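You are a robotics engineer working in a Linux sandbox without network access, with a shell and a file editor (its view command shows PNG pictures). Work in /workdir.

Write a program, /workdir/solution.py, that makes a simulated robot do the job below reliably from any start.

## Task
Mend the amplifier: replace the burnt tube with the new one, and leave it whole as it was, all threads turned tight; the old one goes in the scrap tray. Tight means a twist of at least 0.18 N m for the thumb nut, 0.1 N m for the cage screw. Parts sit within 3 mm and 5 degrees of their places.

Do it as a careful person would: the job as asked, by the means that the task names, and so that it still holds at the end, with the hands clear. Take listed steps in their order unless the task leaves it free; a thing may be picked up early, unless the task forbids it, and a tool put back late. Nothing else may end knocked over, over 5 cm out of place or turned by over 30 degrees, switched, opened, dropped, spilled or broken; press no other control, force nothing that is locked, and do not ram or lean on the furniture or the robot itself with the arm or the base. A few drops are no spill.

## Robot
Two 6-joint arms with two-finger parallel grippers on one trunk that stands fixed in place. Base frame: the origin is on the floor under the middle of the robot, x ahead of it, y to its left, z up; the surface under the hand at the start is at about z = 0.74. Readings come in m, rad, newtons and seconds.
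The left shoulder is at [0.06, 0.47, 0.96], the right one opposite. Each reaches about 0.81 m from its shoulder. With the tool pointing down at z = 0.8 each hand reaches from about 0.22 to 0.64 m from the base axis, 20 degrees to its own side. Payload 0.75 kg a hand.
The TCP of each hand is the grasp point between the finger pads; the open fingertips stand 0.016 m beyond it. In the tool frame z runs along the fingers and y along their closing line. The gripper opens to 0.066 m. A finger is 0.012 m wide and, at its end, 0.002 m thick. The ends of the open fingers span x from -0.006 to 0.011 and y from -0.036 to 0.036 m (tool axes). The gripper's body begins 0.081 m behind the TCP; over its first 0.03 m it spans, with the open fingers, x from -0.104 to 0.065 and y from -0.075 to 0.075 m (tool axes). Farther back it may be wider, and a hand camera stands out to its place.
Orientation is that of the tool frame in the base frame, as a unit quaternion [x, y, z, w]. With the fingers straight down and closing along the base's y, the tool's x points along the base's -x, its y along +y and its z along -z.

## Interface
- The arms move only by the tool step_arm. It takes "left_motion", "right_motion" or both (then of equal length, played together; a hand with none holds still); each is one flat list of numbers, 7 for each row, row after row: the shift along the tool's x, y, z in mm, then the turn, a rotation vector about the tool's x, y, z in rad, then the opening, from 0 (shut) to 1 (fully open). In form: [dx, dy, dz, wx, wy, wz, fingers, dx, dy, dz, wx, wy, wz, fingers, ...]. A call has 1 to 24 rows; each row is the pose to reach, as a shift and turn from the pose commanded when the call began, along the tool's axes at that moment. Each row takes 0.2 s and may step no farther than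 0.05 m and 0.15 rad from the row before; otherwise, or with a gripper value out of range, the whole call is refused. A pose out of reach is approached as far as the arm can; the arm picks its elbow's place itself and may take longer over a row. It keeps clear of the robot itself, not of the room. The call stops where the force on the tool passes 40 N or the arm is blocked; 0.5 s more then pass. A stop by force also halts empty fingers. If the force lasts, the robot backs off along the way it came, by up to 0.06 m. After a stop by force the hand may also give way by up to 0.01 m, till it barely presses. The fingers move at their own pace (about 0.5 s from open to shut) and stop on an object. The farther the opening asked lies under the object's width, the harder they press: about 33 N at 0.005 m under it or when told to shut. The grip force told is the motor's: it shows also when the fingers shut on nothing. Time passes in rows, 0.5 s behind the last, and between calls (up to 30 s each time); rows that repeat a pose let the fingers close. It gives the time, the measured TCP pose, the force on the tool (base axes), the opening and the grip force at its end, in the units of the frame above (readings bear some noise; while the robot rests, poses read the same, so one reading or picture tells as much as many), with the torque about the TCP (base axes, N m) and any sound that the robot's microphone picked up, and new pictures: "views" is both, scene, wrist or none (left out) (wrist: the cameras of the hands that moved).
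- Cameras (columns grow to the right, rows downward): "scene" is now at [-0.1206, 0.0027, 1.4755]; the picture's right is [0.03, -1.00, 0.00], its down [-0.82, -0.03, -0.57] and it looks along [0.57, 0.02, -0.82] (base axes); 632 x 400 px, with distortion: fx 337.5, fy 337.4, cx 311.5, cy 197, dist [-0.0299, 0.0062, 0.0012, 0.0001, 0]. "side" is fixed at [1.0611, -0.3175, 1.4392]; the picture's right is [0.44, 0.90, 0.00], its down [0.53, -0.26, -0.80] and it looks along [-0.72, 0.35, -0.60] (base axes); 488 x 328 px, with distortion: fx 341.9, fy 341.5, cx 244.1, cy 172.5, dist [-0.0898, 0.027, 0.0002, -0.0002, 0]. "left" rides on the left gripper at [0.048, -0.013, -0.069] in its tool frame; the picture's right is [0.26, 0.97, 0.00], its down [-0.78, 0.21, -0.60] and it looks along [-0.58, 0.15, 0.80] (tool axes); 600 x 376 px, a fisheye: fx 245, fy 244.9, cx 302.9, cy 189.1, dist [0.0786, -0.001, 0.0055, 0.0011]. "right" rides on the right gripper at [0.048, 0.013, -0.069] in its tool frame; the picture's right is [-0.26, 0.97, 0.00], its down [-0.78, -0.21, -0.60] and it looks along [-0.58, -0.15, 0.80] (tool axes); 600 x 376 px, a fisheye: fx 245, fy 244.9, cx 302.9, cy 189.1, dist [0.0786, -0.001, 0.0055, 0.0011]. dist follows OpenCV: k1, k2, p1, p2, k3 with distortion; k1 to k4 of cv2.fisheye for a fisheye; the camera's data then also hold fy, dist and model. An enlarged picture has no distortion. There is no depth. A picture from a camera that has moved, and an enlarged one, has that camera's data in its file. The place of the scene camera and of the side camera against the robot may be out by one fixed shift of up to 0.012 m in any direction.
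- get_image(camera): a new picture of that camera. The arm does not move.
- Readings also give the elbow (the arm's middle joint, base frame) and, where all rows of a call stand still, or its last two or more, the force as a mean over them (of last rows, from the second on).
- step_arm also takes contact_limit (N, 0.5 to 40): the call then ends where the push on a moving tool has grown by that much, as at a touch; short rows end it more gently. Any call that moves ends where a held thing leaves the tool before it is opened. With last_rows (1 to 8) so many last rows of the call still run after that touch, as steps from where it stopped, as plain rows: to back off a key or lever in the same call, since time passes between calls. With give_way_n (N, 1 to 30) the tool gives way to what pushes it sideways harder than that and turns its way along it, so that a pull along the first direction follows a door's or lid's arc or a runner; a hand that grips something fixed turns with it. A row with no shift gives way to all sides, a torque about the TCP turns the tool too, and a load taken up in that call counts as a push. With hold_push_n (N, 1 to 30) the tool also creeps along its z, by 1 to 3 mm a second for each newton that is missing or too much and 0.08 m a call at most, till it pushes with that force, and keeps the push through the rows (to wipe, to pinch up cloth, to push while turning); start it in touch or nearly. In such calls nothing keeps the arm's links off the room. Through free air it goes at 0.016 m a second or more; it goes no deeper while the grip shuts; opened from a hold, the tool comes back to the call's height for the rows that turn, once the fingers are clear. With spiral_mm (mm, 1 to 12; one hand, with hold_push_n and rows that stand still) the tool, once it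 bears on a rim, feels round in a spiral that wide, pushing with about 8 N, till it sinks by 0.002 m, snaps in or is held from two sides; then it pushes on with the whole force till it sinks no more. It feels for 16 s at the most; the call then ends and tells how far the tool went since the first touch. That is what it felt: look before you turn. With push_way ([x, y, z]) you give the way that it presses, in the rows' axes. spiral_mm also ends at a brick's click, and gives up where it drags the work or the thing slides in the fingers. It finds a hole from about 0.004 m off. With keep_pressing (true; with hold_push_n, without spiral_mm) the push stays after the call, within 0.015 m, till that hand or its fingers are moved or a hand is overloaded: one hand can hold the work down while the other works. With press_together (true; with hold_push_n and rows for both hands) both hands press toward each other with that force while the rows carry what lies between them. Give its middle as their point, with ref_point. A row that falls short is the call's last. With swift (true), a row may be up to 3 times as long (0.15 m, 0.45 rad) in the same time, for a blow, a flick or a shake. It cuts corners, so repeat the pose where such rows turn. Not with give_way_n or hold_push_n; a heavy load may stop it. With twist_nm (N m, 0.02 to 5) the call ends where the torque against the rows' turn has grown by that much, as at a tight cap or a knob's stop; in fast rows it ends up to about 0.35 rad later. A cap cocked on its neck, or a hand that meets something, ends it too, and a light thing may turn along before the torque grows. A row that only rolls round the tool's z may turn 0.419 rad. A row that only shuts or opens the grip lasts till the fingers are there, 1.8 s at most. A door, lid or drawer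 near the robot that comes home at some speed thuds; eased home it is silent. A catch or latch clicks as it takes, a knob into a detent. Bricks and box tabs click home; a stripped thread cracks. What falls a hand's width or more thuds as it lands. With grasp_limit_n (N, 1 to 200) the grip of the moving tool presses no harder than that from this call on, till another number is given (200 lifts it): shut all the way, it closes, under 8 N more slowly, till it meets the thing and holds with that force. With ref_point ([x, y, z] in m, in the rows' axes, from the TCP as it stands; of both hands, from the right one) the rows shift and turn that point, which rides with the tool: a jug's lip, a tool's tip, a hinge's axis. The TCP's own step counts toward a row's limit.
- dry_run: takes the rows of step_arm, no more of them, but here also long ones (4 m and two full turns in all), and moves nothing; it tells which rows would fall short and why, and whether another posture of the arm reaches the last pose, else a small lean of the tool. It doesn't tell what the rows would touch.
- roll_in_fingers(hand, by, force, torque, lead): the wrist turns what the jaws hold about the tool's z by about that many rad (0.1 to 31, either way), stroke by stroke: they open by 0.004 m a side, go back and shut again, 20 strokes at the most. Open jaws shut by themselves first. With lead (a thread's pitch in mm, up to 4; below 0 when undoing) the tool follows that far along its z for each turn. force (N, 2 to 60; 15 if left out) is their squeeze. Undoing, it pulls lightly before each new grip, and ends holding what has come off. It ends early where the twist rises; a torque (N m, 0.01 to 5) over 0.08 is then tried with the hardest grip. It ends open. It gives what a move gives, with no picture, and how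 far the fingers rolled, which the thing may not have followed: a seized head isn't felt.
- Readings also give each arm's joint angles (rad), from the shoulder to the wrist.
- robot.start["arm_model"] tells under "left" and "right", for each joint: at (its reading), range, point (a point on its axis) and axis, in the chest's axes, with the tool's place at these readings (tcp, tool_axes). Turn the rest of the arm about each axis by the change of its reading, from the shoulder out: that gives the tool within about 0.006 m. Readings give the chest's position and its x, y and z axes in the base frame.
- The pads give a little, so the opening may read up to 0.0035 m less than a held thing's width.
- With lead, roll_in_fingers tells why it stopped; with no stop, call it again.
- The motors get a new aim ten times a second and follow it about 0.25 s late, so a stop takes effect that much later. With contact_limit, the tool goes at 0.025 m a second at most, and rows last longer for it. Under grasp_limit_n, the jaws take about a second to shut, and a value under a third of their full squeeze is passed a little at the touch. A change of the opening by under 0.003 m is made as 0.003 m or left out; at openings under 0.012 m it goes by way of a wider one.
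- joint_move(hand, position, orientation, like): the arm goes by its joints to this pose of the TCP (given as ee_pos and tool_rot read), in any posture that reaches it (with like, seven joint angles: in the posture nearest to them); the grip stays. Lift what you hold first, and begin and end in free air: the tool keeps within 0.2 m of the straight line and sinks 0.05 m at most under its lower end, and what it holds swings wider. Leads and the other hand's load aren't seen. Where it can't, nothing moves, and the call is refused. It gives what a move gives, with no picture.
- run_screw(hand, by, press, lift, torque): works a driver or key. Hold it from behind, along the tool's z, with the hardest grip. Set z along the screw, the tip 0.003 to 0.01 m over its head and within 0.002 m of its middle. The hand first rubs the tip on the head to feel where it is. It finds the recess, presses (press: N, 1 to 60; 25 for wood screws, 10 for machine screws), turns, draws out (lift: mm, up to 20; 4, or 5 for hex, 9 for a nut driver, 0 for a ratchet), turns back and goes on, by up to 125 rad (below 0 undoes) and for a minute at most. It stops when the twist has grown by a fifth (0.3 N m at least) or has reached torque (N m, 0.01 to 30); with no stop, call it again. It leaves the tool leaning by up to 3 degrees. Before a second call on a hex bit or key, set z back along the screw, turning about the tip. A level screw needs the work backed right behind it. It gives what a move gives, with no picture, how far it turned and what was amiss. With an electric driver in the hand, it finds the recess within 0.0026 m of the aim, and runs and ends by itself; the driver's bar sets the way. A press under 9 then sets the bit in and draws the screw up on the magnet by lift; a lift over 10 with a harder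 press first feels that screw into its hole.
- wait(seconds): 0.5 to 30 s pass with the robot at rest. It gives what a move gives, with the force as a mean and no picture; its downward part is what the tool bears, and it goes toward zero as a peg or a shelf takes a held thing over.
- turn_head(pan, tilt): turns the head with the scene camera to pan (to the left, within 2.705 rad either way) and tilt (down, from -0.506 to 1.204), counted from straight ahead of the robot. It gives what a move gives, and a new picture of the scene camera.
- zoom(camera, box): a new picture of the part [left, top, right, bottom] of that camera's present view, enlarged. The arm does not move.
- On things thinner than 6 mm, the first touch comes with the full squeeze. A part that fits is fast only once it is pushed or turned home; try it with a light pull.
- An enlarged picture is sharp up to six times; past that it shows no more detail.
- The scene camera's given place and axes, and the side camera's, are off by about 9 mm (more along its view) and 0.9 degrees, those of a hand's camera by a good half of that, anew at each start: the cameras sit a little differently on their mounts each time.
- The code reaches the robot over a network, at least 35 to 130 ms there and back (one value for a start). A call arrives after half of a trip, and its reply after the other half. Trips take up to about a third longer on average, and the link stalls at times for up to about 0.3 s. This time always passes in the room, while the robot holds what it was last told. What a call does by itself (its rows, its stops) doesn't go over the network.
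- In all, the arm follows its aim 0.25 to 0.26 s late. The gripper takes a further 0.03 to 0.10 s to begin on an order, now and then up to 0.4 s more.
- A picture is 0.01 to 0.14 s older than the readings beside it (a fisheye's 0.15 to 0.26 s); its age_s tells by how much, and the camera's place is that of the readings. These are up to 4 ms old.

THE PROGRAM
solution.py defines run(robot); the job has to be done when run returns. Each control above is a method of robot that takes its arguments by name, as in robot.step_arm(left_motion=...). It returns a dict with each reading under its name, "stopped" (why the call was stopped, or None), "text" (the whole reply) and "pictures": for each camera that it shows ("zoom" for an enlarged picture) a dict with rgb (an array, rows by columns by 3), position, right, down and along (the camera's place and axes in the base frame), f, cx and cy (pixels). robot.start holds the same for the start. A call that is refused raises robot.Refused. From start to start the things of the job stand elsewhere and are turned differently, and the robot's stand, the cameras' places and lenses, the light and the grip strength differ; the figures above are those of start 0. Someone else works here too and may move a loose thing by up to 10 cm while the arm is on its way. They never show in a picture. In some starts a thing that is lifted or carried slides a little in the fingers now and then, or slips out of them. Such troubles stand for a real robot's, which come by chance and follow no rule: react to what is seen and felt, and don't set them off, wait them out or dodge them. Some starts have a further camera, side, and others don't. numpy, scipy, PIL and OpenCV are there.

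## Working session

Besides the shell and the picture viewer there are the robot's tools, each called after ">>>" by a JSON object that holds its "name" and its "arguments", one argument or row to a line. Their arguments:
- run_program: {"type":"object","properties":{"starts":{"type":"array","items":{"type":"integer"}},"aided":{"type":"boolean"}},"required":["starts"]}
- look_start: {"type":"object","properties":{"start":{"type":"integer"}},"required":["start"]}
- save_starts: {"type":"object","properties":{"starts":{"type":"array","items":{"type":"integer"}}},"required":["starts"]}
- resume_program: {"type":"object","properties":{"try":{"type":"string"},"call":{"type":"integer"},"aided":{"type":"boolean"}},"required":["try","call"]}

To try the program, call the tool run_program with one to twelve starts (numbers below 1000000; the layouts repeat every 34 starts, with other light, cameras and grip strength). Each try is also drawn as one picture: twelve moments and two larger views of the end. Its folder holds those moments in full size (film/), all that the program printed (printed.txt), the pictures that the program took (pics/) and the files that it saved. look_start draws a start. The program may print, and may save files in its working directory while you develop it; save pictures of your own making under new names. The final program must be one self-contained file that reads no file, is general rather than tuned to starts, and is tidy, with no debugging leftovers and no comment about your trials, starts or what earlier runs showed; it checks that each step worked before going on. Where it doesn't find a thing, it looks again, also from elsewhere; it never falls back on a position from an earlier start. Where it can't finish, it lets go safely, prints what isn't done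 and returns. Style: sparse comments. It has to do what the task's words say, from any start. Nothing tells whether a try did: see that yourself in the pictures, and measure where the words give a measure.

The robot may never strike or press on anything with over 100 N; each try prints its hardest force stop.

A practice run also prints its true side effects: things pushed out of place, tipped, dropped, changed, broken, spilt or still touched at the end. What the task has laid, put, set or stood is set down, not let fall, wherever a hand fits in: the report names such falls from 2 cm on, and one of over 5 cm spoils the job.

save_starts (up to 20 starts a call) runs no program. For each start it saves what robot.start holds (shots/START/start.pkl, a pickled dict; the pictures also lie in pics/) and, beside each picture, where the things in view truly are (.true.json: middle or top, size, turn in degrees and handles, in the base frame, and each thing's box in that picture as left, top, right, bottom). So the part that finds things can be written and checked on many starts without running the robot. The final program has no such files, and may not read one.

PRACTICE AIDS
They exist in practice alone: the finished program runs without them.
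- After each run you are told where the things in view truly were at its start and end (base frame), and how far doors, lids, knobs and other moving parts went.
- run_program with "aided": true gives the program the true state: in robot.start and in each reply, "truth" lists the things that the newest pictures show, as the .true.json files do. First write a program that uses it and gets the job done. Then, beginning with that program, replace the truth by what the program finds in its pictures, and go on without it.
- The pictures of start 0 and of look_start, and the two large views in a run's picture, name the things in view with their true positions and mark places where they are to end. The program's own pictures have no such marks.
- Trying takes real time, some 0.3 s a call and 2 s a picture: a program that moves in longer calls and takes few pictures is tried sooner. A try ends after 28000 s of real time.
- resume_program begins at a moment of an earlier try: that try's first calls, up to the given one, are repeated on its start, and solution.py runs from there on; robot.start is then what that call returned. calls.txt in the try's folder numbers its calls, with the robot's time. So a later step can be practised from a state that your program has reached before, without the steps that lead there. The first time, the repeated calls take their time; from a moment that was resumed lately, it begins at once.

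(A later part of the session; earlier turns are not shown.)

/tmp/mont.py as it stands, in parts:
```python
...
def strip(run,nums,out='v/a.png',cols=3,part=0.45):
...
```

>>> {"name": "run_program", "arguments": {
  "starts": [646,650,647,640,589,452,521,596]
}}

```text
start 646: the program ran to its end; ended at 1028 s after 607 calls; force stops 0; side effects: none; picture: runs/103_start646/film.png
truly, at the start (base frame, m): tube retainer bar middle [0.409, 0.134, 0.879], turned -90.0 degrees; tube cage middle [0.409, 0.11, 0.873], turned -90.0 degrees; rectifier tube middle [0.409, 0.044, 0.838], turned -90.0 degrees; tube middle [0.409, 0.098, 0.842], turned -90.0 degrees; tube middle [0.317, -0.064, 0.755], turned 11.0 degrees; thumb nut middle [0.409, 0.134, 0.893], turned -90.0 degrees; cage screw middle [0.409, 0.218, 0.916], turned -90.0 degrees; cage screw middle [0.409, 0.002, 0.916], turned -90.0 degrees; burnt tube middle [0.409, 0.17, 0.842], turned -90.0 degrees; scrap top [0.47, -0.274, 0.744], turned -108.0 degrees; tube power amplifier middle [0.445, 0.11, 0.829], turned -90.0 degrees; cross screwdriver middle [0.497, -0.129, 0.755], turned -6.0 degrees; scrap tray middle [0.47, -0.274, 0.756], turned -108.0 degrees; leaflet middle [0.702, 0.244, 0.873], turned -76.0 degrees
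truly, at the end (base frame, m): tube retainer bar middle [0.408, 0.134, 0.879], turned -91.0 degrees; tube cage middle [0.409, 0.111, 0.873], turned -90.0 degrees; rectifier tube middle [0.409, 0.044, 0.838], turned -90.0 degrees; tube middle [0.409, 0.098, 0.842], turned -90.0 degrees; tube middle [0.409, 0.17, 0.842], turned -89.0 degrees; thumb nut middle [0.409, 0.134, 0.893], turned -7.0 degrees; cage screw middle [0.409, 0.218, 0.922], turned 38.0 degrees; cage screw middle [0.409, 0.002, 0.922], turned 53.0 degrees; burnt tube middle [0.466, -0.274, 0.76], turned 143.0 degrees; scrap top [0.47, -0.274, 0.744], turned -108.0 degrees; tube power amplifier middle [0.445, 0.11, 0.829], turned -90.0 degrees; cross screwdriver middle [0.497, -0.129, 0.755], turned -6.0 degrees; leaflet middle [0.702, 0.244, 0.873], turned -76.0 degrees; scrap tray middle [0.47, -0.274, 0.756], turned -108.0 degrees; medium diffuser block middle [0.58, -0.535, 0.778], turned 95.0 degrees
['cageon@607'] t=1028 n=607 real=910 cpu=48

start 650: the program ran to its end; ended at 1108 s after 638 calls; force stops 0; side effects: none; picture: runs/103_start650/film.png
truly, at the start (base frame, m): tube retainer bar middle [0.336, 0.172, 0.879], turned -45.0 degrees; tube cage middle [0.353, 0.155, 0.873], turned -45.0 degrees; rectifier tube middle [0.4, 0.108, 0.838], turned -45.0 degrees; tube middle [0.361, 0.146, 0.842], turned -45.0 degrees; tube middle [0.339, 0.005, 0.755], turned 88.0 degrees; thumb nut middle [0.336, 0.172, 0.893], turned -45.0 degrees; cage screw middle [0.276, 0.231, 0.916], turned -45.0 degrees; cage screw middle [0.429, 0.078, 0.916], turned -45.0 degrees; burnt tube middle [0.31, 0.197, 0.842], turned -45.0 degrees; scrap top [0.609, -0.059, 0.744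], turned -55.0 degrees; tube power amplifier middle [0.378, 0.18, 0.829], turned -45.0 degrees; leaflet middle [0.655, 0.282, 0.873], turned -35.0 degrees; cross screwdriver middle [0.525, 0.034, 0.755], turned 48.0 degrees; scrap tray middle [0.609, -0.059, 0.756], turned -55.0 degrees
truly, at the end (base frame, m): tube retainer bar middle [0.336, 0.172, 0.879], turned -46.0 degrees; tube cage middle [0.353, 0.156, 0.873], turned -45.0 degrees; rectifier tube middle [0.399, 0.108, 0.838], turned -45.0 degrees; tube middle [0.361, 0.146, 0.842], turned -45.0 degrees; tube middle [0.31, 0.197, 0.842], turned -46.0 degrees; thumb nut middle [0.336, 0.172, 0.893], turned -31.0 degrees; cage screw middle [0.276, 0.231, 0.922], turned 87.0 degrees; cage screw middle [0.429, 0.078, 0.922], turned 82.0 degrees; burnt tube middle [0.594, -0.046, 0.759], turned -76.0 degrees; scrap top [0.609, -0.059, 0.744], turned -55.0 degrees; tube power amplifier middle [0.378, 0.18, 0.829], turned -45.0 degrees; cross screwdriver middle [0.525, 0.034, 0.755], turned 48.0 degrees; leaflet middle [0.655, 0.282, 0.873], turned -35.0 degrees; scrap tray middle [0.609, -0.059, 0.756], turned -55.0 degrees
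put the thumb nut back: the fingers did not get hold
   at call 444 ('Trouble', ['nut_on:574', 'put_over_stud:403', 'obtain:268', 'fetch:356', 'grasp:198'])
put the thumb nut back: the fingers did not get hold
   at call 471 ('Trouble', ['nut_on:574', 'put_over_stud:403', 'obtain:268', 'fetch:356', 'grasp:198'])
['cageon@638'] t=1108 n=638 real=968 cpu=53

start 647: the program ran to its end; ended at 1081 s after 593 calls; force stops 3, the hardest at 40 N; side effects: none; picture: runs/103_start647/film.png
truly, at the start (base frame, m): tube retainer bar middle [0.359, -0.016, 0.879], turned -90.0 degrees; tube cage middle [0.359, -0.04, 0.873], turned -90.0 degrees; rectifier tube middle [0.359, -0.106, 0.838], turned -90.0 degrees; tube middle [0.359, -0.052, 0.842], turned -90.0 degrees; tube middle [0.321, -0.388, 0.755], turned -48.0 degrees; thumb nut middle [0.359, -0.016, 0.893], turned -90.0 degrees; cage screw middle [0.359, 0.068, 0.916], turned -90.0 degrees; cage screw middle [0.359, -0.148, 0.916], turned -90.0 degrees; burnt tube middle [0.359, 0.02, 0.842], turned -90.0 degrees; scrap top [0.442, -0.354, 0.744], turned -88.0 degrees; tube power amplifier middle [0.395, -0.04, 0.829], turned -90.0 degrees; scrap tray middle [0.442, -0.354, 0.756], turned -88.0 degrees; cross screwdriver middle [0.432, -0.232, 0.755], turned 10.0 degrees; leaflet middle [0.673, 0.041, 0.873], turned -99.0 degrees
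truly, at the end (base frame, m): tube retainer bar middle [0.36, -0.016, 0.879], turned -90.0 degrees; tube cage middle [0.359, -0.04, 0.873], turned -90.0 degrees; rectifier tube middle [0.359, -0.106, 0.838], turned -90.0 degrees; tube middle [0.359, -0.052, 0.842], turned -90.0 degrees; tube middle [0.359, 0.02, 0.842], turned -90.0 degrees; thumb nut middle [0.359, -0.016, 0.893], turned 14.0 degrees; cage screw middle [0.359, 0.068, 0.922], turned 51.0 degrees; cage screw middle [0.359, -0.148, 0.922], turned 51.0 degrees; burnt tube middle [0.436, -0.354, 0.759], turned 113.0 degrees; scrap top [0.442, -0.354, 0.744], turned -88.0 degrees; tube power amplifier middle [0.395, -0.04, 0.829], turned -90.0 degrees; cross screwdriver middle [0.432, -0.232, 0.755], turned 10.0 degrees; scrap tray middle [0.442, -0.354, 0.756], turned -88.0 degrees; leaflet middle [0.673, 0.041, 0.873], turned -99.0 degrees
['cageon@593'] t=1081 n=593 real=929 cpu=48

start 640: the program ran to its end; ended at 996 s after 598 calls; force stops 0; side effects: none; picture: runs/103_start640/film.png
truly, at the start (base frame, m): tube retainer bar middle [0.359, 0.084, 0.879], turned -90.0 degrees; tube cage middle [0.359, 0.06, 0.873], turned -90.0 degrees; rectifier tube middle [0.359, -0.006, 0.838], turned -90.0 degrees; tube middle [0.359, 0.048, 0.842], turned -90.0 degrees; tube middle [0.306, -0.232, 0.755], turned -6.0 degrees; thumb nut middle [0.359, 0.084, 0.893], turned -90.0 degrees; cage screw middle [0.359, 0.168, 0.916], turned -90.0 degrees; cage screw middle [0.359, -0.048, 0.916], turned -90.0 degrees; burnt tube middle [0.359, 0.12, 0.842], turned -90.0 degrees; scrap top [0.453, -0.279, 0.744], turned -69.0 degrees; tube power amplifier middle [0.395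, 0.06, 0.829], turned -90.0 degrees; cross screwdriver middle [0.468, -0.152, 0.755], turned 0.0 degrees; scrap tray middle [0.453, -0.279, 0.756], turned -69.0 degrees; leaflet middle [0.652, 0.107, 0.873], turned -80.0 degrees
truly, at the end (base frame, m): tube retainer bar middle [0.359, 0.085, 0.879], turned -90.0 degrees; tube cage middle [0.359, 0.06, 0.873], turned -90.0 degrees; rectifier tube middle [0.359, -0.006, 0.838], turned -90.0 degrees; tube middle [0.359, 0.048, 0.842], turned -90.0 degrees; tube middle [0.359, 0.12, 0.842], turned -91.0 degrees; thumb nut middle [0.359, 0.084, 0.893], turned -14.0 degrees; cage screw middle [0.359, 0.168, 0.922], turned 53.0 degrees; cage screw middle [0.359, -0.048, 0.922], turned 48.0 degrees; burnt tube middle [0.452, -0.279, 0.76], turned -160.0 degrees; scrap top [0.453, -0.279, 0.744], turned -69.0 degrees; tube power amplifier middle [0.395, 0.06, 0.829], turned -90.0 degrees; cross screwdriver middle [0.468, -0.152, 0.755], turned 0.0 degrees; leaflet middle [0.652, 0.107, 0.873], turned -80.0 degrees; scrap tray middle [0.453, -0.279, 0.756], turned -69.0 degrees; medium diffuser block middle [0.53, -0.585, 0.778], turned 95.0 degrees
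['cageon@598'] t=996 n=598 real=873 cpu=47

start 589: the program ran to its end; ended at 1242 s after 724 calls; force stops 2, the hardest at 40 N; side effects: none; picture: runs/103_start589/film.png
truly, at the start (base frame, m): tube retainer bar middle [0.409, -0.016, 0.879], turned -90.0 degrees; tube cage middle [0.409, -0.04, 0.873], turned -90.0 degrees; rectifier tube middle [0.409, -0.106, 0.838], turned -90.0 degrees; tube middle [0.409, -0.052, 0.842], turned -90.0 degrees; tube middle [0.284, -0.078, 0.755], turned 104.0 degrees; thumb nut middle [0.409, -0.016, 0.893], turned -90.0 degrees; cage screw middle [0.409, 0.068, 0.916], turned -90.0 degrees; cage screw middle [0.409, -0.148, 0.916], turned -90.0 degrees; burnt tube middle [0.409, 0.02, 0.842], turned -90.0 degrees; scrap top [0.414, -0.411, 0.744], turned -58.0 degrees; cross screwdriver middle [0.46, -0.255, 0.755], turned 0.0 degrees; tube power amplifier middle [0.445, -0.04, 0.829], turned -90.0 degrees; scrap tray middle [0.414, -0.411, 0.756], turned -58.0 degrees; leaflet middle [0.704, -0.029, 0.873], turned -82.0 degrees
truly, at the end (base frame, m): tube retainer bar middle [0.409, -0.016, 0.879], turned -91.0 degrees; tube cage middle [0.42, -0.04, 0.875], turned -89.0 degrees; rectifier tube middle [0.409, -0.106, 0.838], turned -90.0 degrees; tube middle [0.409, -0.052, 0.842], turned -90.0 degrees; tube middle [0.409, 0.02, 0.842], turned -91.0 degrees; thumb nut middle [0.409, -0.016, 0.893], turned -28.0 degrees; cage screw middle [0.418, 0.072, 0.917], turned 51.0 degrees; cage screw middle [0.42, -0.144, 0.925], turned 19.0 degrees; burnt tube middle [0.407, -0.41, 0.759], turned 144.0 degrees; scrap top [0.414, -0.411, 0.744], turned -58.0 degrees; tube power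 amplifier middle [0.445, -0.04, 0.829], turned -90.0 degrees; leaflet middle [0.704, -0.029, 0.873], turned -82.0 degrees; cross screwdriver middle [0.46, -0.255, 0.755], turned 0.0 degrees; scrap tray middle [0.414, -0.411, 0.756], turned -58.0 degrees
['cageon@724'] t=1242 n=724 real=1143 cpu=58

start 452: the program ran to its end; ended at 1234 s after 669 calls; force stops 0; side effects: none; picture: runs/103_start452/film.png
truly, at the start (base frame, m): tube retainer bar middle [0.359, -0.016, 0.879], turned -90.0 degrees; tube cage middle [0.359, -0.04, 0.873], turned -90.0 degrees; rectifier tube middle [0.359, -0.106, 0.838], turned -90.0 degrees; tube middle [0.359, -0.052, 0.842], turned -90.0 degrees; tube middle [0.292, -0.389, 0.755], turned -19.0 degrees; thumb nut middle [0.359, -0.016, 0.893], turned -90.0 degrees; cage screw middle [0.359, 0.068, 0.916], turned -90.0 degrees; cage screw middle [0.359, -0.148, 0.916], turned -90.0 degrees; burnt tube middle [0.359, 0.02, 0.842], turned -90.0 degrees; scrap top [0.522, -0.415, 0.744], turned -70.0 degrees; tube power amplifier middle [0.395, -0.04, 0.829], turned -90.0 degrees; cross screwdriver middle [0.396, -0.254, 0.755], turned -9.0 degrees; scrap tray middle [0.522, -0.415, 0.756], turned -70.0 degrees
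truly, at the end (base frame, m): tube retainer bar middle [0.359, -0.016, 0.879], turned -90.0 degrees; tube cage middle [0.359, -0.04, 0.873], turned -90.0 degrees; rectifier tube middle [0.359, -0.106, 0.838], turned -90.0 degrees; tube middle [0.359, -0.052, 0.842], turned -90.0 degrees; tube middle [0.359, 0.02, 0.842], turned -91.0 degrees; thumb nut middle [0.359, -0.016, 0.893], turned 7.0 degrees; cage screw middle [0.359, 0.068, 0.922], turned 56.0 degrees; cage screw middle [0.36, -0.144, 0.923], turned 44.0 degrees; burnt tube middle [0.518, -0.411, 0.76], turned 129.0 degrees; scrap top [0.522, -0.415, 0.744], turned -70.0 degrees; tube power amplifier middle [0.395, -0.04, 0.829], turned -90.0 degrees; cross screwdriver middle [0.396, -0.254, 0.755], turned -9.0 degrees; leaflet middle [0.699, -0.021, 0.873], turned -94.0 degrees; scrap tray middle [0.522, -0.415, 0.756], turned -70.0 degrees
put the thumb nut back: something is in the way of the fingers
   at call 472 ('Trouble', ['nut_on:574', 'put_over_stud:403', 'obtain:268', 'fetch:356', 'grasp:192'])
['cageon@669'] t=1234 n=669 real=999 cpu=50

start 521: the program ran to its end; ended at 1669 s after 963 calls; force stops 1, the hardest at 40 N; side effects: none; picture: runs/103_start521/film.png
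truly, at the start (base frame, m): tube retainer bar middle [0.409, -0.016, 0.879], turned -90.0 degrees; tube cage middle [0.409, -0.04, 0.873], turned -90.0 degrees; rectifier tube middle [0.409, -0.106, 0.838], turned -90.0 degrees; tube middle [0.409, -0.052, 0.842], turned -90.0 degrees; tube middle [0.284, -0.078, 0.755], turned 104.0 degrees; thumb nut middle [0.409, -0.016, 0.893], turned -90.0 degrees; cage screw middle [0.409, 0.068, 0.916], turned -90.0 degrees; cage screw middle [0.409, -0.148, 0.916], turned -90.0 degrees; burnt tube middle [0.409, 0.02, 0.842], turned -90.0 degrees; scrap top [0.414, -0.411, 0.744], turned -58.0 degrees; tube power amplifier middle [0.445, -0.04, 0.829], turned -90.0 degrees; cross screwdriver middle [0.46, -0.255, 0.755], turned 0.0 degrees; scrap tray middle [0.414, -0.411, 0.756], turned -58.0 degrees
truly, at the end (base frame, m): tube retainer bar middle [0.409, -0.016, 0.879], turned -92.0 degrees; tube cage middle [0.419, -0.041, 0.877], turned -89.0 degrees; rectifier tube middle [0.409, -0.106, 0.838], turned -90.0 degrees; tube middle [0.409, -0.052, 0.842], turned -90.0 degrees; tube middle [0.409, 0.02, 0.842], turned -88.0 degrees; thumb nut middle [0.409, -0.016, 0.893], turned -16.0 degrees; cage screw middle [0.42, 0.064, 0.919], turned 35.0 degrees; cage screw middle [0.365, -0.219, 0.744], turned 92.0 degrees; burnt tube middle [0.408, -0.411, 0.759], turned 144.0 degrees; scrap top [0.413, -0.411, 0.744], turned -58.0 degrees; tube power amplifier middle [0.445, -0.04, 0.829], turned -90.0 degrees; leaflet middle [0.704, -0.029, 0.873], turned -82.0 degrees; cross screwdriver middle [0.46, -0.255, 0.755], turned 1.0 degrees; scrap tray middle [0.413, -0.411, 0.756], turned -58.0 degrees
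put the cage back: something has slipped out of the left hand
   at call 723 ('Lost', ['cage_on:533', 'go:294', 'drive:283', 'play:368'])
put the cage back: the cage does not go down on its pins
   at call 869 ('Trouble', ['cage_on:550'])
put the cage back: stopped in row 6 (left hand): the force on the tool passed its limit at 40 N (the readings are from after the stop)
   at call 933 ('Trouble', ['cage_on:538', 'line_up_cage:511', 'hover:244', 'place_logged:38', 'place:233', 'drive:291'])
['cageon@963'] t=1669 n=963 real=1577 cpu=85

start 596: the program ran to its end; ended at 1155 s after 657 calls; force stops 0; side effects: none; picture: runs/103_start596/film.png
truly, at the start (base frame, m): tube retainer bar middle [0.359, -0.016, 0.879], turned -90.0 degrees; tube cage middle [0.359, -0.04, 0.873], turned -90.0 degrees; rectifier tube middle [0.359, -0.106, 0.838], turned -90.0 degrees; tube middle [0.359, -0.052, 0.842], turned -90.0 degrees; tube middle [0.336, -0.348, 0.755], turned 165.0 degrees; thumb nut middle [0.359, -0.016, 0.893], turned -90.0 degrees; cage screw middle [0.359, 0.068, 0.916], turned -90.0 degrees; cage screw middle [0.359, -0.148, 0.916], turned -90.0 degrees; burnt tube middle [0.359, 0.02, 0.842], turned -90.0 degrees; scrap top [0.47, -0.396, 0.744], turned -77.0 degrees; tube power amplifier middle [0.395, -0.04, 0.829], turned -90.0 degrees; cross screwdriver middle [0.418, -0.268, 0.755], turned -4.0 degrees
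truly, at the end (base frame, m): tube retainer bar middle [0.36, -0.016, 0.879], turned -90.0 degrees; tube cage middle [0.359, -0.04, 0.873], turned -90.0 degrees; rectifier tube middle [0.359, -0.106, 0.838], turned -90.0 degrees; tube middle [0.359, -0.052, 0.842], turned -90.0 degrees; tube middle [0.359, 0.02, 0.842], turned -90.0 degrees; thumb nut middle [0.359, -0.016, 0.893], turned -28.0 degrees; cage screw middle [0.359, 0.068, 0.922], turned 53.0 degrees; cage screw middle [0.359, -0.148, 0.922], turned 36.0 degrees; burnt tube middle [0.466, -0.396, 0.76], turned 157.0 degrees; scrap top [0.47, -0.396, 0.744], turned -77.0 degrees; tube power amplifier middle [0.395, -0.04, 0.829], turned -90.0 degrees; cross screwdriver middle [0.418, -0.268, 0.755], turned -4.0 degrees; scrap tray middle [0.47, -0.396, 0.756], turned -77.0 degrees; leaflet middle [0.705, -0.135, 0.873], turned -89.0 degrees
['cageon@657'] t=1154 n=657 real=990 cpu=51
```

```bash
cd /workdir; cat > /tmp/cl.sh <<'E'
#!/bin/bash
awk '/===== cageon/{p=1} p' runs/$1/log.txt | grep -v "^# fit\|zoom\|^#   miss" | python3 -c "
import sys,re
out='';n=0
for l in sys.stdin:
    if l.startswith('# heads'):
        l=re.sub(r'[,\[\]]','',l[8:]).strip(); print(out,'H',re.sub(' +',' ',l)); out=''
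    elif l.startswith('# tipped'):
        if 'True' in l: print('   TIPPED',l[9:].replace('np.','').strip())
    elif l.startswith('#'): print(out,l[:90].strip()); out=''
    else:
        a=l.split()
        if len(a)>3:
            k=a[3].split('<')[0][:2]; m=re.search(r'F=\[(.*?)\]',l)
            out+=(a[0] if not out else '')+k+(('(%.0f)'%float(m.group(1).split()[2])) if m and k in('lo','fe') else '')+' '
"
E
chmod +x /tmp/cl.sh; /tmp/cl.sh 103_start589 | cut -c1-150 | head -70
```

```text
 # ===== cageon
568go se go lo ro lo ro lo al se go pl pl lo(5) se go go go  H 1.53 -1.7 -5.4 153.3 -2.1 -5.6 157.9 1.2 0.2 -0.1 frame -2.6 -5.6 153.2 -2.6 -5.3 157.9
587go se go  H 1.61 1.8 -5.2 38.5 0.7 -5.3 40.5 0.5 -0.1 -0.1 frame 0.6 -5.1 38.5 0.7 -4.9 40.5
592pl pl lo(2)  H 1.63 0.8 -1.8 16.9 -0.5 -0.3 18.6 0.4 0.1 -0.6 frame -0.4 -1.6 16.9 -0.3 0.2 18.6
597lo(2)  H 1.62 1.5 -1.4 12.9 0.2 0.8 14.5 0.4 0.2 -0.6 frame 0.3 -1.1 12.9 0.4 1.0 14.5
600pl pl pl pl pl lo(1)  H 1.62 -0.6 0.9 18.9 -1.5 -0.5 20.1 0.3 0.1 0.1 frame -1.7 0.4 18.8 -1.6 -0.3 20.1
608lo(2)  H 1.62 -1.0 0.7 15.3 -2.1 -0.4 16.2 0.2 -0. 0.2 frame -2.0 0.9 15.3 -1.9 -0.1 16.2
611pl pl pl lo(0)  H 1.52 -2.6 1.2 7.2 -0.3 -1.2 9.0 0.5 0.2 0.1 frame -0.4 -0.5 7.2 -0.3 -1.2 9.0
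617pl pl pl lo(3)  H 1.6 -3.1 -1.0 18.7 1.7 0.8 15.9 -0.7 -0. 0.1 frame 0.9 0.4 18.6 1.0 -0.2 15.9
623pl pl pl pl pl pl lo(1)  H 1.61 -2.8 -1.3 18.0 2.2 0.2 16.7 -0.3 -0.2 0.1 frame 1.2 -0.2 18.0 1.2 -0.7 16.7
632pl pl pl pl pl pl lo(-2)  H 1.61 -3.1 -0.0 17.0 1.8 -0.3 17.2 0.1 -0. 0.7 frame 1.0 1.2 17.0 1.1 -1.6 17.2
641pl pl pl pl pl pl pl lo(3)  H 1.6 -2.4 -0.2 17.2 2.3 0.8 15.7 -0.4 -0. 0.4 frame 1.6 1.3 17.1 1.6 -0.4 15.7
651lo(1)  H 1.62 -2.5 0.3 11.6 2.6 1.0 10.5 -0.3 -0.3 0.4 frame 1.5 1.5 11.6 1.6 -0.2 10.6
654pl pl lo(1)  H 1.61 -1.3 -0.6 17.2 2.3 0.0 17.7 0.1 0.3 0.5 frame 2.6 1.0 17.2 2.7 -1.1 17.7
659lo(2)  H 1.61 -1.0 0.2 12.6 2.6 0.1 13.8 0.3 0.5 0.6 frame 3.0 1.5 12.7 3.0 -1.1 13.8
662pl lo(2)  H 1.62 -2.6 0.2 17.7 1.2 0.5 17.1 -0.1 0.2 0.4 frame 1.5 1.2 17.7 1.5 -0.7 17.1
666lo(2)  H 1.62 -2.2 0.2 13.8 1.6 0.8 13.3 -0.1 0.3 0.4 frame 1.8 1.5 13.8 1.8 -0.4 13.3
669pl pl pl pl pl lo(2)  H 1.62 -2.6 -0.9 15.3 1.1 -0.6 16.2 0.2 -0.2 0.4 frame 1.3 0.1 15.3 1.4 -1.5 16.2
677lo(3)  H 1.62 -2.5 -0.7 10.3 1.2 -0.6 11.1 0.2 -0.3 0.4 frame 1.3 0.5 10.3 1.4 -1.5 11.1
680pl pl pl pl pl pl pl lo(2)  H 1.62 -1.2 0.5 17.6 2.4 0.4 17.2 -0.1 0. 0.6 frame 2.7 1.7 17.6 2.8 -0.7 17.2
690lo(2)  H 1.61 -2.1 0.8 12.9 1.7 0.7 12.6 -0.1 0. 0.5 frame 1.9 1.8 12.9 1.9 -0.3 12.6
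693pl lo(3)  H 1.62 -1.5 -0.1 17.5 2.3 -0.3 16.9 -0.2 -0.2 0.5 frame 2.4 0.9 17.5 2.5 -1.3 16.9
697lo(2)  H 1.62 -1.7 -0.4 11.8 2.2 -0.7 11.2 -0.1 -0.2 0.5 frame 2.3 0.7 11.8 2.4 -1.5 11.2
700lo(7)  H 1.13 -0.2 -0.3 6.3 4.7 1.0 0.5 -1.5 0.2 0.1 frame 3.9 0.7 6.2 3.9 0.2 0.5
703go lo(4)  H 1.14 -0.6 -0.8 6.3 4.3 0.8 0.4 -1.5 0.1 0.3 frame 3.5 0.5 6.1 3.5 -0.8 0.4
707fe(1)  H 1.12 0.3 -0.4 6.6 5.1 0.8 0.2 -1.6 0. -0. frame 4.4 0.6 6.4 4.3 0.4 0.2
710go lo(2)  H 1.12 -1.9 -1.1 9.2 2.6 3.8 16.1 1.8 1.1 -1. frame 2.0 0.1 9.3 2.0 3.5 16.0
714go lo(2)  H 1.14 -3.4 0.2 10.4 1.3 4.9 14.7 1.1 1.6 -0.8 frame 0.6 1.6 10.5 0.6 4.5 14.7
718fe(-0)  H 1.15 -4.4 7.1 2.8 0.1 11.6 2.5 -0.1 1.1 -0.9 frame -0.4 8.2 2.8 -0.4 11.4 2.5
```

```bash
cd /workdir; /tmp/cl.sh 103_start452 | cut -c1-150 | head -50
```

```text
 # ===== cageon
602go se go lo ro lo ro lo al se go pl lo(6) pl se go go go  H 1.54 -1.8 -7.4 153.5 -3.2 -8.4 160.2 1.8 0.3 0.4 frame -2.0 -6.9 153.5 -2.3 -8.6 160.3
621go se go  H 1.65 2.7 -4.7 33.8 1.8 -5.2 39.9 1.6 -0.4 0.3 frame 2.7 -4.7 33.8 2.5 -6.2 39.9
626pl pl lo(2)  H 1.64 1.1 -1.5 18.3 -0.1 2.1 20.2 0.5 0.2 -0.5 frame 1.3 -0.6 18.3 1.1 1.0 20.2
631pl pl lo(2)  H 1.64 -0.3 0.3 15.1 -1.6 -0.6 17.5 0.7 -0.1 0.3 frame -0.4 0.8 15.1 -0.6 -0.6 17.5
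636lo(3)  H 1.65 -0.1 0.8 11.4 -1.2 -0.1 14.0 0.7 0.1 0.6 frame 0.0 1.4 11.4 -0.1 -1.1 14.1
639pl pl pl pl lo(2)  H 1.66 0.8 0.6 19.5 -0.3 -0.9 22.6 0.8 -0.3 0.6 frame 0.8 0.8 19.5 0.7 -1.7 22.6
646lo(3)  H 1.66 0.7 0.9 14.7 -0.4 -0.6 18.7 1.1 -0.3 0.5 frame 0.7 0.9 14.7 0.5 -1.2 18.7
649pl pl lo(1)  H 1.65 1.1 -1.2 10.9 -0.1 -1.0 12.9 0.5 -0.3 0. frame 1.0 -1.0 10.9 0.8 -1.4 12.9
654lo(2)  H 1.65 0.3 0.2 8.2 0.2 0.5 9.9 0.5 -0.4 0. frame 1.1 0.5 8.2 1.0 0.0 9.9
657lo(1)  H 1.35 -0.4 2.2 3.5 2.1 -0.7 3.3 -0.1 -0.2 -0.3 frame 0.1 -0.8 3.5 -0.0 0.1 3.3
   TIPPED [False_, True_]
660go  H 1.66 0.4 -0.3 7.9 0.9 2.0 9.0 0.3 -0.3 -0.1 frame 0.7 0.2 7.9 0.5 0.4 9.0
663lo(10)  H 1.19 -0.3 3.6 1.8 2.6 1.1 -0.1 -0.5 -0.2 -0.1 frame 1.5 0.4 1.8 1.4 0.7 -0.1
```

```bash
cd /workdir && ls && wc -l src/*.py && grep -n "def " src/g_job.py
```

```text
__pycache__
build.py
dev
mont.py
old
pics
runs
shots
solution.py
src
start0
v
   280 src/a_geom.py
   397 src/b_arm.py
    76 src/c_calib.py
   121 src/d_fit.py
   129 src/d_parts.py
   215 src/e_find.py
   117 src/f_thread.py
  1036 src/g_job.py
    12 src/h_run.py
  2383 total
22:    def __init__(self, robot):
31:    def calibrate(self):
50:    def rest(self, arm):
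53:    def survey(self, arm):
67:    def find_amp(self):
80:    def follow_amp(self):
98:    def look_round(self, arm, shape, guess, top, radius):
116:    def thread_of(self, post):
136:    def undo_screw(self, post, spare=0.4):
141:    def do_screw(self, post):
146:    def check_rise(self, thread, shape, tight, rise):
157:    def obstacles(self, arm, but=None):
162:    def parking(self, part, grips, boxes, least=0.009):
168:        def cost(pose, room):
173:        def suits(tool, spare):
185:    def grasp(self, arm, pose, part, width, clear, spare=0.016, within=1.2 * MM):
202:    def elbow_room(self):
206:    def cage_way(self, end):
219:    def park(self, part):
240:    def on_table(self, part):
252:    def lift(self, part):
255:    def take_off(self, part):
263:    def obtain(self, part):
270:    def look_about(self, arm, point, height):
284:    def table_in(self, views, z):
287:    def spot_part(self, part, views):
303:    def find_part(self, part):
316:    def grip_kinds(self, part):
329:    def grip_on(self, part, lying, opening, grips):
340:    def move_cage(self):
348:    def fetch(self, part):
370:    def in_hand(self, part, guess, *ranges):
378:    def sits_well(self, part):
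387:    def pull_off_stud(self, part, pose):
400:    def put_over_stud(self, part, entry):
415:    def insert(self, arm, pose, point, entry, depth=0.0):
426:    def front_view(self, cage):
430:    def end_view(self, cage):
439:    def note_seat(self):
456:    def see_cage(self, closely=True):
471:    def lift_cage(self):
489:    def screws_enter(self, goal):
505:    def line_up_cage(self):
527:    def cage_on(self):
554:    def lift_nut(self):
573:    def nut_on(self):
577:    def do_nut(self):
585:    def bar_grip(self):
589:    def lift_bar(self):
596:    def bar_on(self):
602:    def tube_tops(self):
608:    def find_burnt(self):
614:    def seat_room(self, grip):
621:    def seat_grip(self):
624:    def pull_tube(self):
639:    def present(self, arm):
644:    def see_tube(self, shape, guess, views, shifts, turns, grain=0.3):
652:    def side_view(self, tube):
655:    def base_grip(self, tube, back=0.0):
658:    def take_by_base(self):
678:    def withdraw(self, arm, back=0.05):
682:    def hand_to_right(self):
692:    def bring_down(self, arm, spots, boxes):
712:    def lay_down(self, arm):
717:        def cost(pose, room):
727:    def first_possible(self, arm, ways):
737:    def locate_tray(self):
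752:    def scrap_tube(self):
767:    def look_at(self, point, height):
773:    def locate_tube(self, skip):
802:    def tube_grips(self, arm, tube, table):
826:    def take_up(self, arm, tube, table):
837:    def pick_tube(self):
846:    def take_by_top(self, grip=None):
874:    def inspect_tube(self):
899:    def settle_tube(self):
913:    def plug_tube(self):
935:    def key_turn(self):
946:    def scrap_burnt(self):
964:    def fit_new(self):
992:    def steps(self):
1003:    def attempt(self, text, step, tries=6):
1016:    def back_off(self):
1028:    def empty_hands(self):
1034:    def clear_hands(self):
```

```bash
cd /workdir && sed -n 415,640p src/g_job.py
```

```text
    def insert(self, arm, pose, point, entry, depth=0.0):
        """Lower a held part past an entry, feeling round if it rests there; tells how high it has stayed."""
        arm.hover(moved(pose, Z * (entry + 0.006)), point=point, within=1.0 * MM, upright=0.25)
        first = max(entry - 0.008, depth)
        if arm.lower(moved(pose, Z * first), 0.002, point) + first < entry - 0.004:
            return arm.lower(moved(pose, Z * depth), 0.004, point) + depth
        arm.feel_in()
        return arm.height(point) - apply(pose, point)[2]

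    # ------------------------------------------------------------ the cage

    def front_view(self, cage):
        corners = apply(self.head_error @ cage, [(x, y, z) for x in (-0.126, 0.126) for y, z in ((-0.051, -0.124), (-0.051, 0), (0.03, 0))])
        return self.cell.zoom(None, corners, 0.04 if self.holes is None else 0.025).without(self.head_error)

    def end_view(self, cage):
        arm = self.right
        pose = arm.leaned(self.amp[arm] @ END_VIEW, 0.5)
        if norm((pose - arm.pose)[:3, 3]) > 0.04:
            arm.set_grip(OPEN)
            arm.travel(pose, HIGH + 0.03, hold=2)
        corners = apply(cage, [(x, y, z) for y in (-0.051, 0.051) for x, z in ((0.126, -0.124), (0.126, 0), (-0.126, 0))])
        return self.cell.zoom(arm, corners, 0.02).without(self.end_error)

    def note_seat(self):
        """Learn where the head's and the right hand's camera see the seated cage and its screws."""
        amp = self.amp[self.left]
        self.rest(self.left)
        view = self.end_view(amp)
        cage = fit(cage_frame_shape, self.amp[self.right], [view], (7, 7, 7), (2, 1, 2), 0.6)[0]
        self.end_error = fit(cage_face_shape, cage, [view], (2, 2, 2), (1, 1, 1), 0.3)[0] @ inv(amp)
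        self.rest(self.right)
        for _ in range(2):
            view = self.front_view(amp)
            cage = seated_cage(amp, view)
            if cage is None:
                self.cell.turn_head(0.05, -0.04)
                raise Trouble('the head camera does not make out the cage')
            note('seat', screw_heads(cage, view)[1], gap(amp, cage) * 1000)
            self.head_error, self.holes = self.head_error @ cage @ inv(amp), apply(amp @ inv(cage), screw_heads(cage, view)[0])

    def see_cage(self, closely=True):
        """Correct the held cage's place in the fingers from its front and, for depth, from its end."""
        arm = self.left
        cage = arm.pose @ arm.held
        views = ([self.end_view(cage)] if closely else []) + [self.front_view(cage)]
        cage, merit = held_cage(cage, views[-1])
        if closely:
            cage = fit(cage_frame_shape, cage, views, (2, 7, 7), (2.5, 1, 1.5), 0.6)[0]
            cage = fit(cage_face_shape, cage, views, (2, 2, 2), (1, 1, 1), 0.3)[0]
        if merit > 0.95:
            arm.held = inv(arm.pose) @ cage
        self.front, self.heads = views[-1], screw_heads(arm.pose @ arm.held, views[-1])[0]
        note('heads', round(merit, 2), ((self.heads - self.holes) @ self.amp[arm][:3, :3] * 1000).round(1).tolist(), np.degrees(gap(cage, self.amp[arm])[3:]).round(1), 'frame', ((apply(arm.pose @ arm.held, [p[:3, 3] for p in POSTS]) - self.holes) @ self.amp[arm][:3, :3] * 1000).round(1).tolist())
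        return arm.pose @ arm.held

    def lift_cage(self):
        arm, amp = self.left, self.amp[self.left]
        self.rest(self.right)
        grips = [shift(0, 0, 0.022) @ frame(rot(-Y * lean) @ DOWN) for lean in np.arange(0, 0.85, 0.02)]
        self.grips[CAGE] = next((g for g in grips if arm.bend(moved(amp @ g, Z * 0.145)) > 0.75), grips[-1])
        self.grasp(arm, amp @ self.grips[CAGE], amp, CAGE.grip, 0.026, 0.024, 2 * MM)
        seated, arm.load = arm.pose, Z * 3.0
        arm.go(moved(seated, Z * 0.018), step=0.004, hold=1)
        rises = apply(self.see_cage(False), [post[:3, 3] for post in POSTS])[:, 2] - amp[2, 3]
        note('rises', rises * 1000)
        if rises.min() < 0.009:
            arm.go(seated, step=0.004)
            arm.let_go(CAGE.grip + 0.02)
            for post in np.flatnonzero(rises < 0.009):
                self.undo_screw(post, 1.0)
            raise Trouble('the cage was held down')
        arm.go(*[moved(seated, Z * up - 0.004 * amp[:3, 1]) for up in (0.04, 0.145)], step=0.012)

    def screws_enter(self, goal):
        """Lower the cage till its screws' tips are in the posts; if one misses and tips over, lift it off again."""
        arm, hanging = self.left, [(self.front, head) for head in self.heads]
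        for up in (0.009, 0.0075, 0.006, 0.0045, 0.002):
            arm.lower(moved(goal, Z * up), point=arm.held[:3, 3])
            self.see_cage()
            note('tipped', [tipped(before, (self.front, head)) for before, head in zip(hanging, self.heads)])
            if any(tipped(before, (self.front, head)) for before, head in zip(hanging, self.heads)):
                break
            if (self.heads - self.holes)[:, 2].max() < 0.0075:
                return True
        arm.go(moved(arm.pose, Z * 0.012), step=0.004)
        self.see_cage()
        # A screw that has caught in its thread holds the cage down.
        return (self.heads - self.holes)[:, 2].min() < 0.008

    def line_up_cage(self):
        """Lower the cage in steps till its screws have entered their posts; tells the hand's pose at the seat."""
        arm, amp = self.left, self.amp[self.left]
        self.see_cage()
        goal = amp @ inv(arm.held)
        for attempt in range(12):
            arm.hover(moved(goal, Z * 0.022), point=arm.held[:3, 3], within=1.0 * MM, upright=0.25)
            for up, within in ((0.017, 2.0), (0.0125, 1.0)):
                arm.lower(moved(goal, Z * up), point=arm.held[:3, 3])
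                tilt = gap(self.see_cage(), amp)[3:5]
                off = self.holes - self.heads
                if off[:, 2].max() > -0.0065:
                    return goal
                if max(norm(off[:, :2]).max(), 0.11 * norm(tilt)) > (within + 0.1 * attempt) * MM:
                    yaw = (off[1] - off[0]) @ amp[:3, 1] / (2 * SCREW_SPAN)
                    goal = nudged(goal @ arm.held, 0.7 * np.r_[off.mean(0) + Z * up, tilt, yaw]) @ inv(arm.held)
                    break
            else:
                if self.screws_enter(goal):
                    break
        return goal

    def cage_on(self):
        arm, amp = self.left, self.amp[self.left]
        self.rest(self.right)
        self.obtain(CAGE)
        over = lambda up: amp @ shift(0, -0.0045, up) @ inv(arm.held)
        arm.load, (top, *across) = Z * 3.0, self.cage_way(over(0))
        arm.go(top, step=0.02)
        arm.go(*across, over(0.145), step=0.02, hold=2)
        self.see_cage(False)
        arm.bias = np.zeros(3)
        arm.go(over(0.145), over(0.035), step=0.012, hold=2)
        goal = self.line_up_cage()
        for attempt in range(6):
            if attempt % 3 == 2:
                arm.feel_in()
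            else:
                arm.lower(goal, 0.004, arm.held[:3, 3])
            if (self.see_cage() - amp)[2, 3] < 0.003:
                arm.let_go(CAGE.grip + 0.02)
                return self.rest(self.right)
            if attempt % 3 != 1:
                arm.go(amp @ shift(0, 0, 0.008) @ inv(arm.held), step=0.003, hold=1)
                goal = amp @ inv(arm.held)
        raise Trouble('the cage does not go down on its pins')

    # ------------------------------------------------------------ the nut and the bar

    def lift_nut(self):
        arm, amp = self.left, self.amp[self.left]
        arm.set_grip(0.045)
        rise = self.threads[NUT].rise if NUT in self.threads else 0.0
        nut = self.look_round(arm, nut_shape, amp @ STUD @ shift(0, 0, rise), 16, 0.016)
        if nut is None:
            raise Trouble('the thumb nut is not in sight')
        self.deck = moved(amp, (self.tight.setdefault(NUT, nut) - amp @ STUD)[:3, 3] * [1, 1, 0])
        thread = self.threads[NUT] = Thread(arm, (self.deck @ STUD)[:3, 3], NUT.grip, 0.016, rise)
        arm.set_grip(thread.opening)
        arm.hover(thread.pose(arm.q[5], 0.02 + rise), within=1.5 * MM)
        thread.undo(TURNS + 0.3 - rise / PITCH)
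        for _ in range(4):
            thread.take(0.0, 0.003)
            if self.pull_off_stud(NUT, flat_pose(*thread.seat + Z * thread.rise, heading(-arm.pose[:, 0]))):
                return
            thread.undo(1)
        raise Trouble('the thumb nut does not come off')

    def nut_on(self):
        self.put_over_stud(NUT, 0.008)
        self.left.set_grip(self.threads[NUT].opening)

    def do_nut(self):
        arm, thread = self.left, self.threads[NUT]
        arm.set_grip(thread.opening)
        if arm.height() > thread.seat[2] + 0.02:
            arm.travel(thread.pose(0, 0.03), HIGH)
        thread.do_up(0.2)
        self.check_rise(thread, nut_shape, self.tight[NUT], 0.0)

    def bar_grip(self):
        grips = [shift(0, 0, -0.010) @ frame(rot(-Y * lean) @ DOWN) @ shift(-2 * MM, 0, -TIP) for lean in np.arange(0, 0.6, 0.02)]
        return next((g for g in grips if self.left.bend(moved(self.deck @ STUD @ g, Z * 0.045)) > 0.5), grips[-1])

    def lift_bar(self):
        arm, bar = self.left, self.deck @ STUD
        self.grasp(arm, bar @ self.bar_grip(), bar, BAR.grip, 0.014, 0.012)
        if not self.pull_off_stud(BAR, bar):
            arm.let_go(BAR.grip + 0.012)
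            raise Trouble('the retainer bar does not come off')

    def bar_on(self):
        self.put_over_stud(BAR, 0.017)
        self.left.let_go(BAR.grip + 0.012)

    # ------------------------------------------------------------ the tubes

    def tube_tops(self):
        """How light it is at the top of each socket's tube."""
        views = self.look_about(self.left, (self.deck @ STUD)[:3, 3], 0.945)
        cap = np.vstack([ring(13 * np.sin(a), 61 + 13 * np.cos(a))[:, :3] for a in (0.2, 0.4, 0.6)])
        return [np.median([view.sample(view.grey, view.project(apply(self.deck @ socket, cap))) for view in views]) for socket in SOCKETS]

    def find_burnt(self):
        """The burnt tube is the one whose mirror top has gone white."""
        light = self.tube_tops()
        note('light', light)
        self.burnt, self.white, self.part = int(np.argmax(light)), max(light), None

    def seat_room(self, grip):
        """The room round the left hand at a pose on the socket's tube; none if it cannot get there."""
        socket = self.deck @ SOCKETS[self.burnt]
        others = amp_boxes(self.deck) + [box(self.deck @ SOCKETS[1 - self.burnt], (28, 28, 76), (0, 0, 38))]
        pose = socket @ grip
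        return clearance(apply(pose, hand_points(GLASS + 0.012)), others) * all(self.left.reaches(moved(pose, Z * up), 0.15) for up in (0, 0.05))

    def seat_grip(self):
        return max((frame(rot(Z * turn)) @ END_GRIP for turn in np.arange(0, 2 * np.pi, np.pi / 8)), key=self.seat_room)

    def pull_tube(self):
        arm, socket = self.left, self.deck @ SOCKETS[self.burnt]
        self.grasp(arm, socket @ self.seat_grip(), socket, GLASS, 0.034, 0.012)
        start = arm.pose
        for force in (8, 14, 20, 26, 32):
            arm.push(-force, hold=1)
            if (arm.pose - start)[2, 3] > 0.005:
                break
        else:
            arm.push(0)
            arm.let_go(GLASS + 0.012)
            raise Trouble('the tube does not come out')
        self.plugged = False
        arm.go(arm.raised(start, 0.06), step=0.012)

    def present(self, arm):
        """Carry the held tube to where it changes hands."""
```

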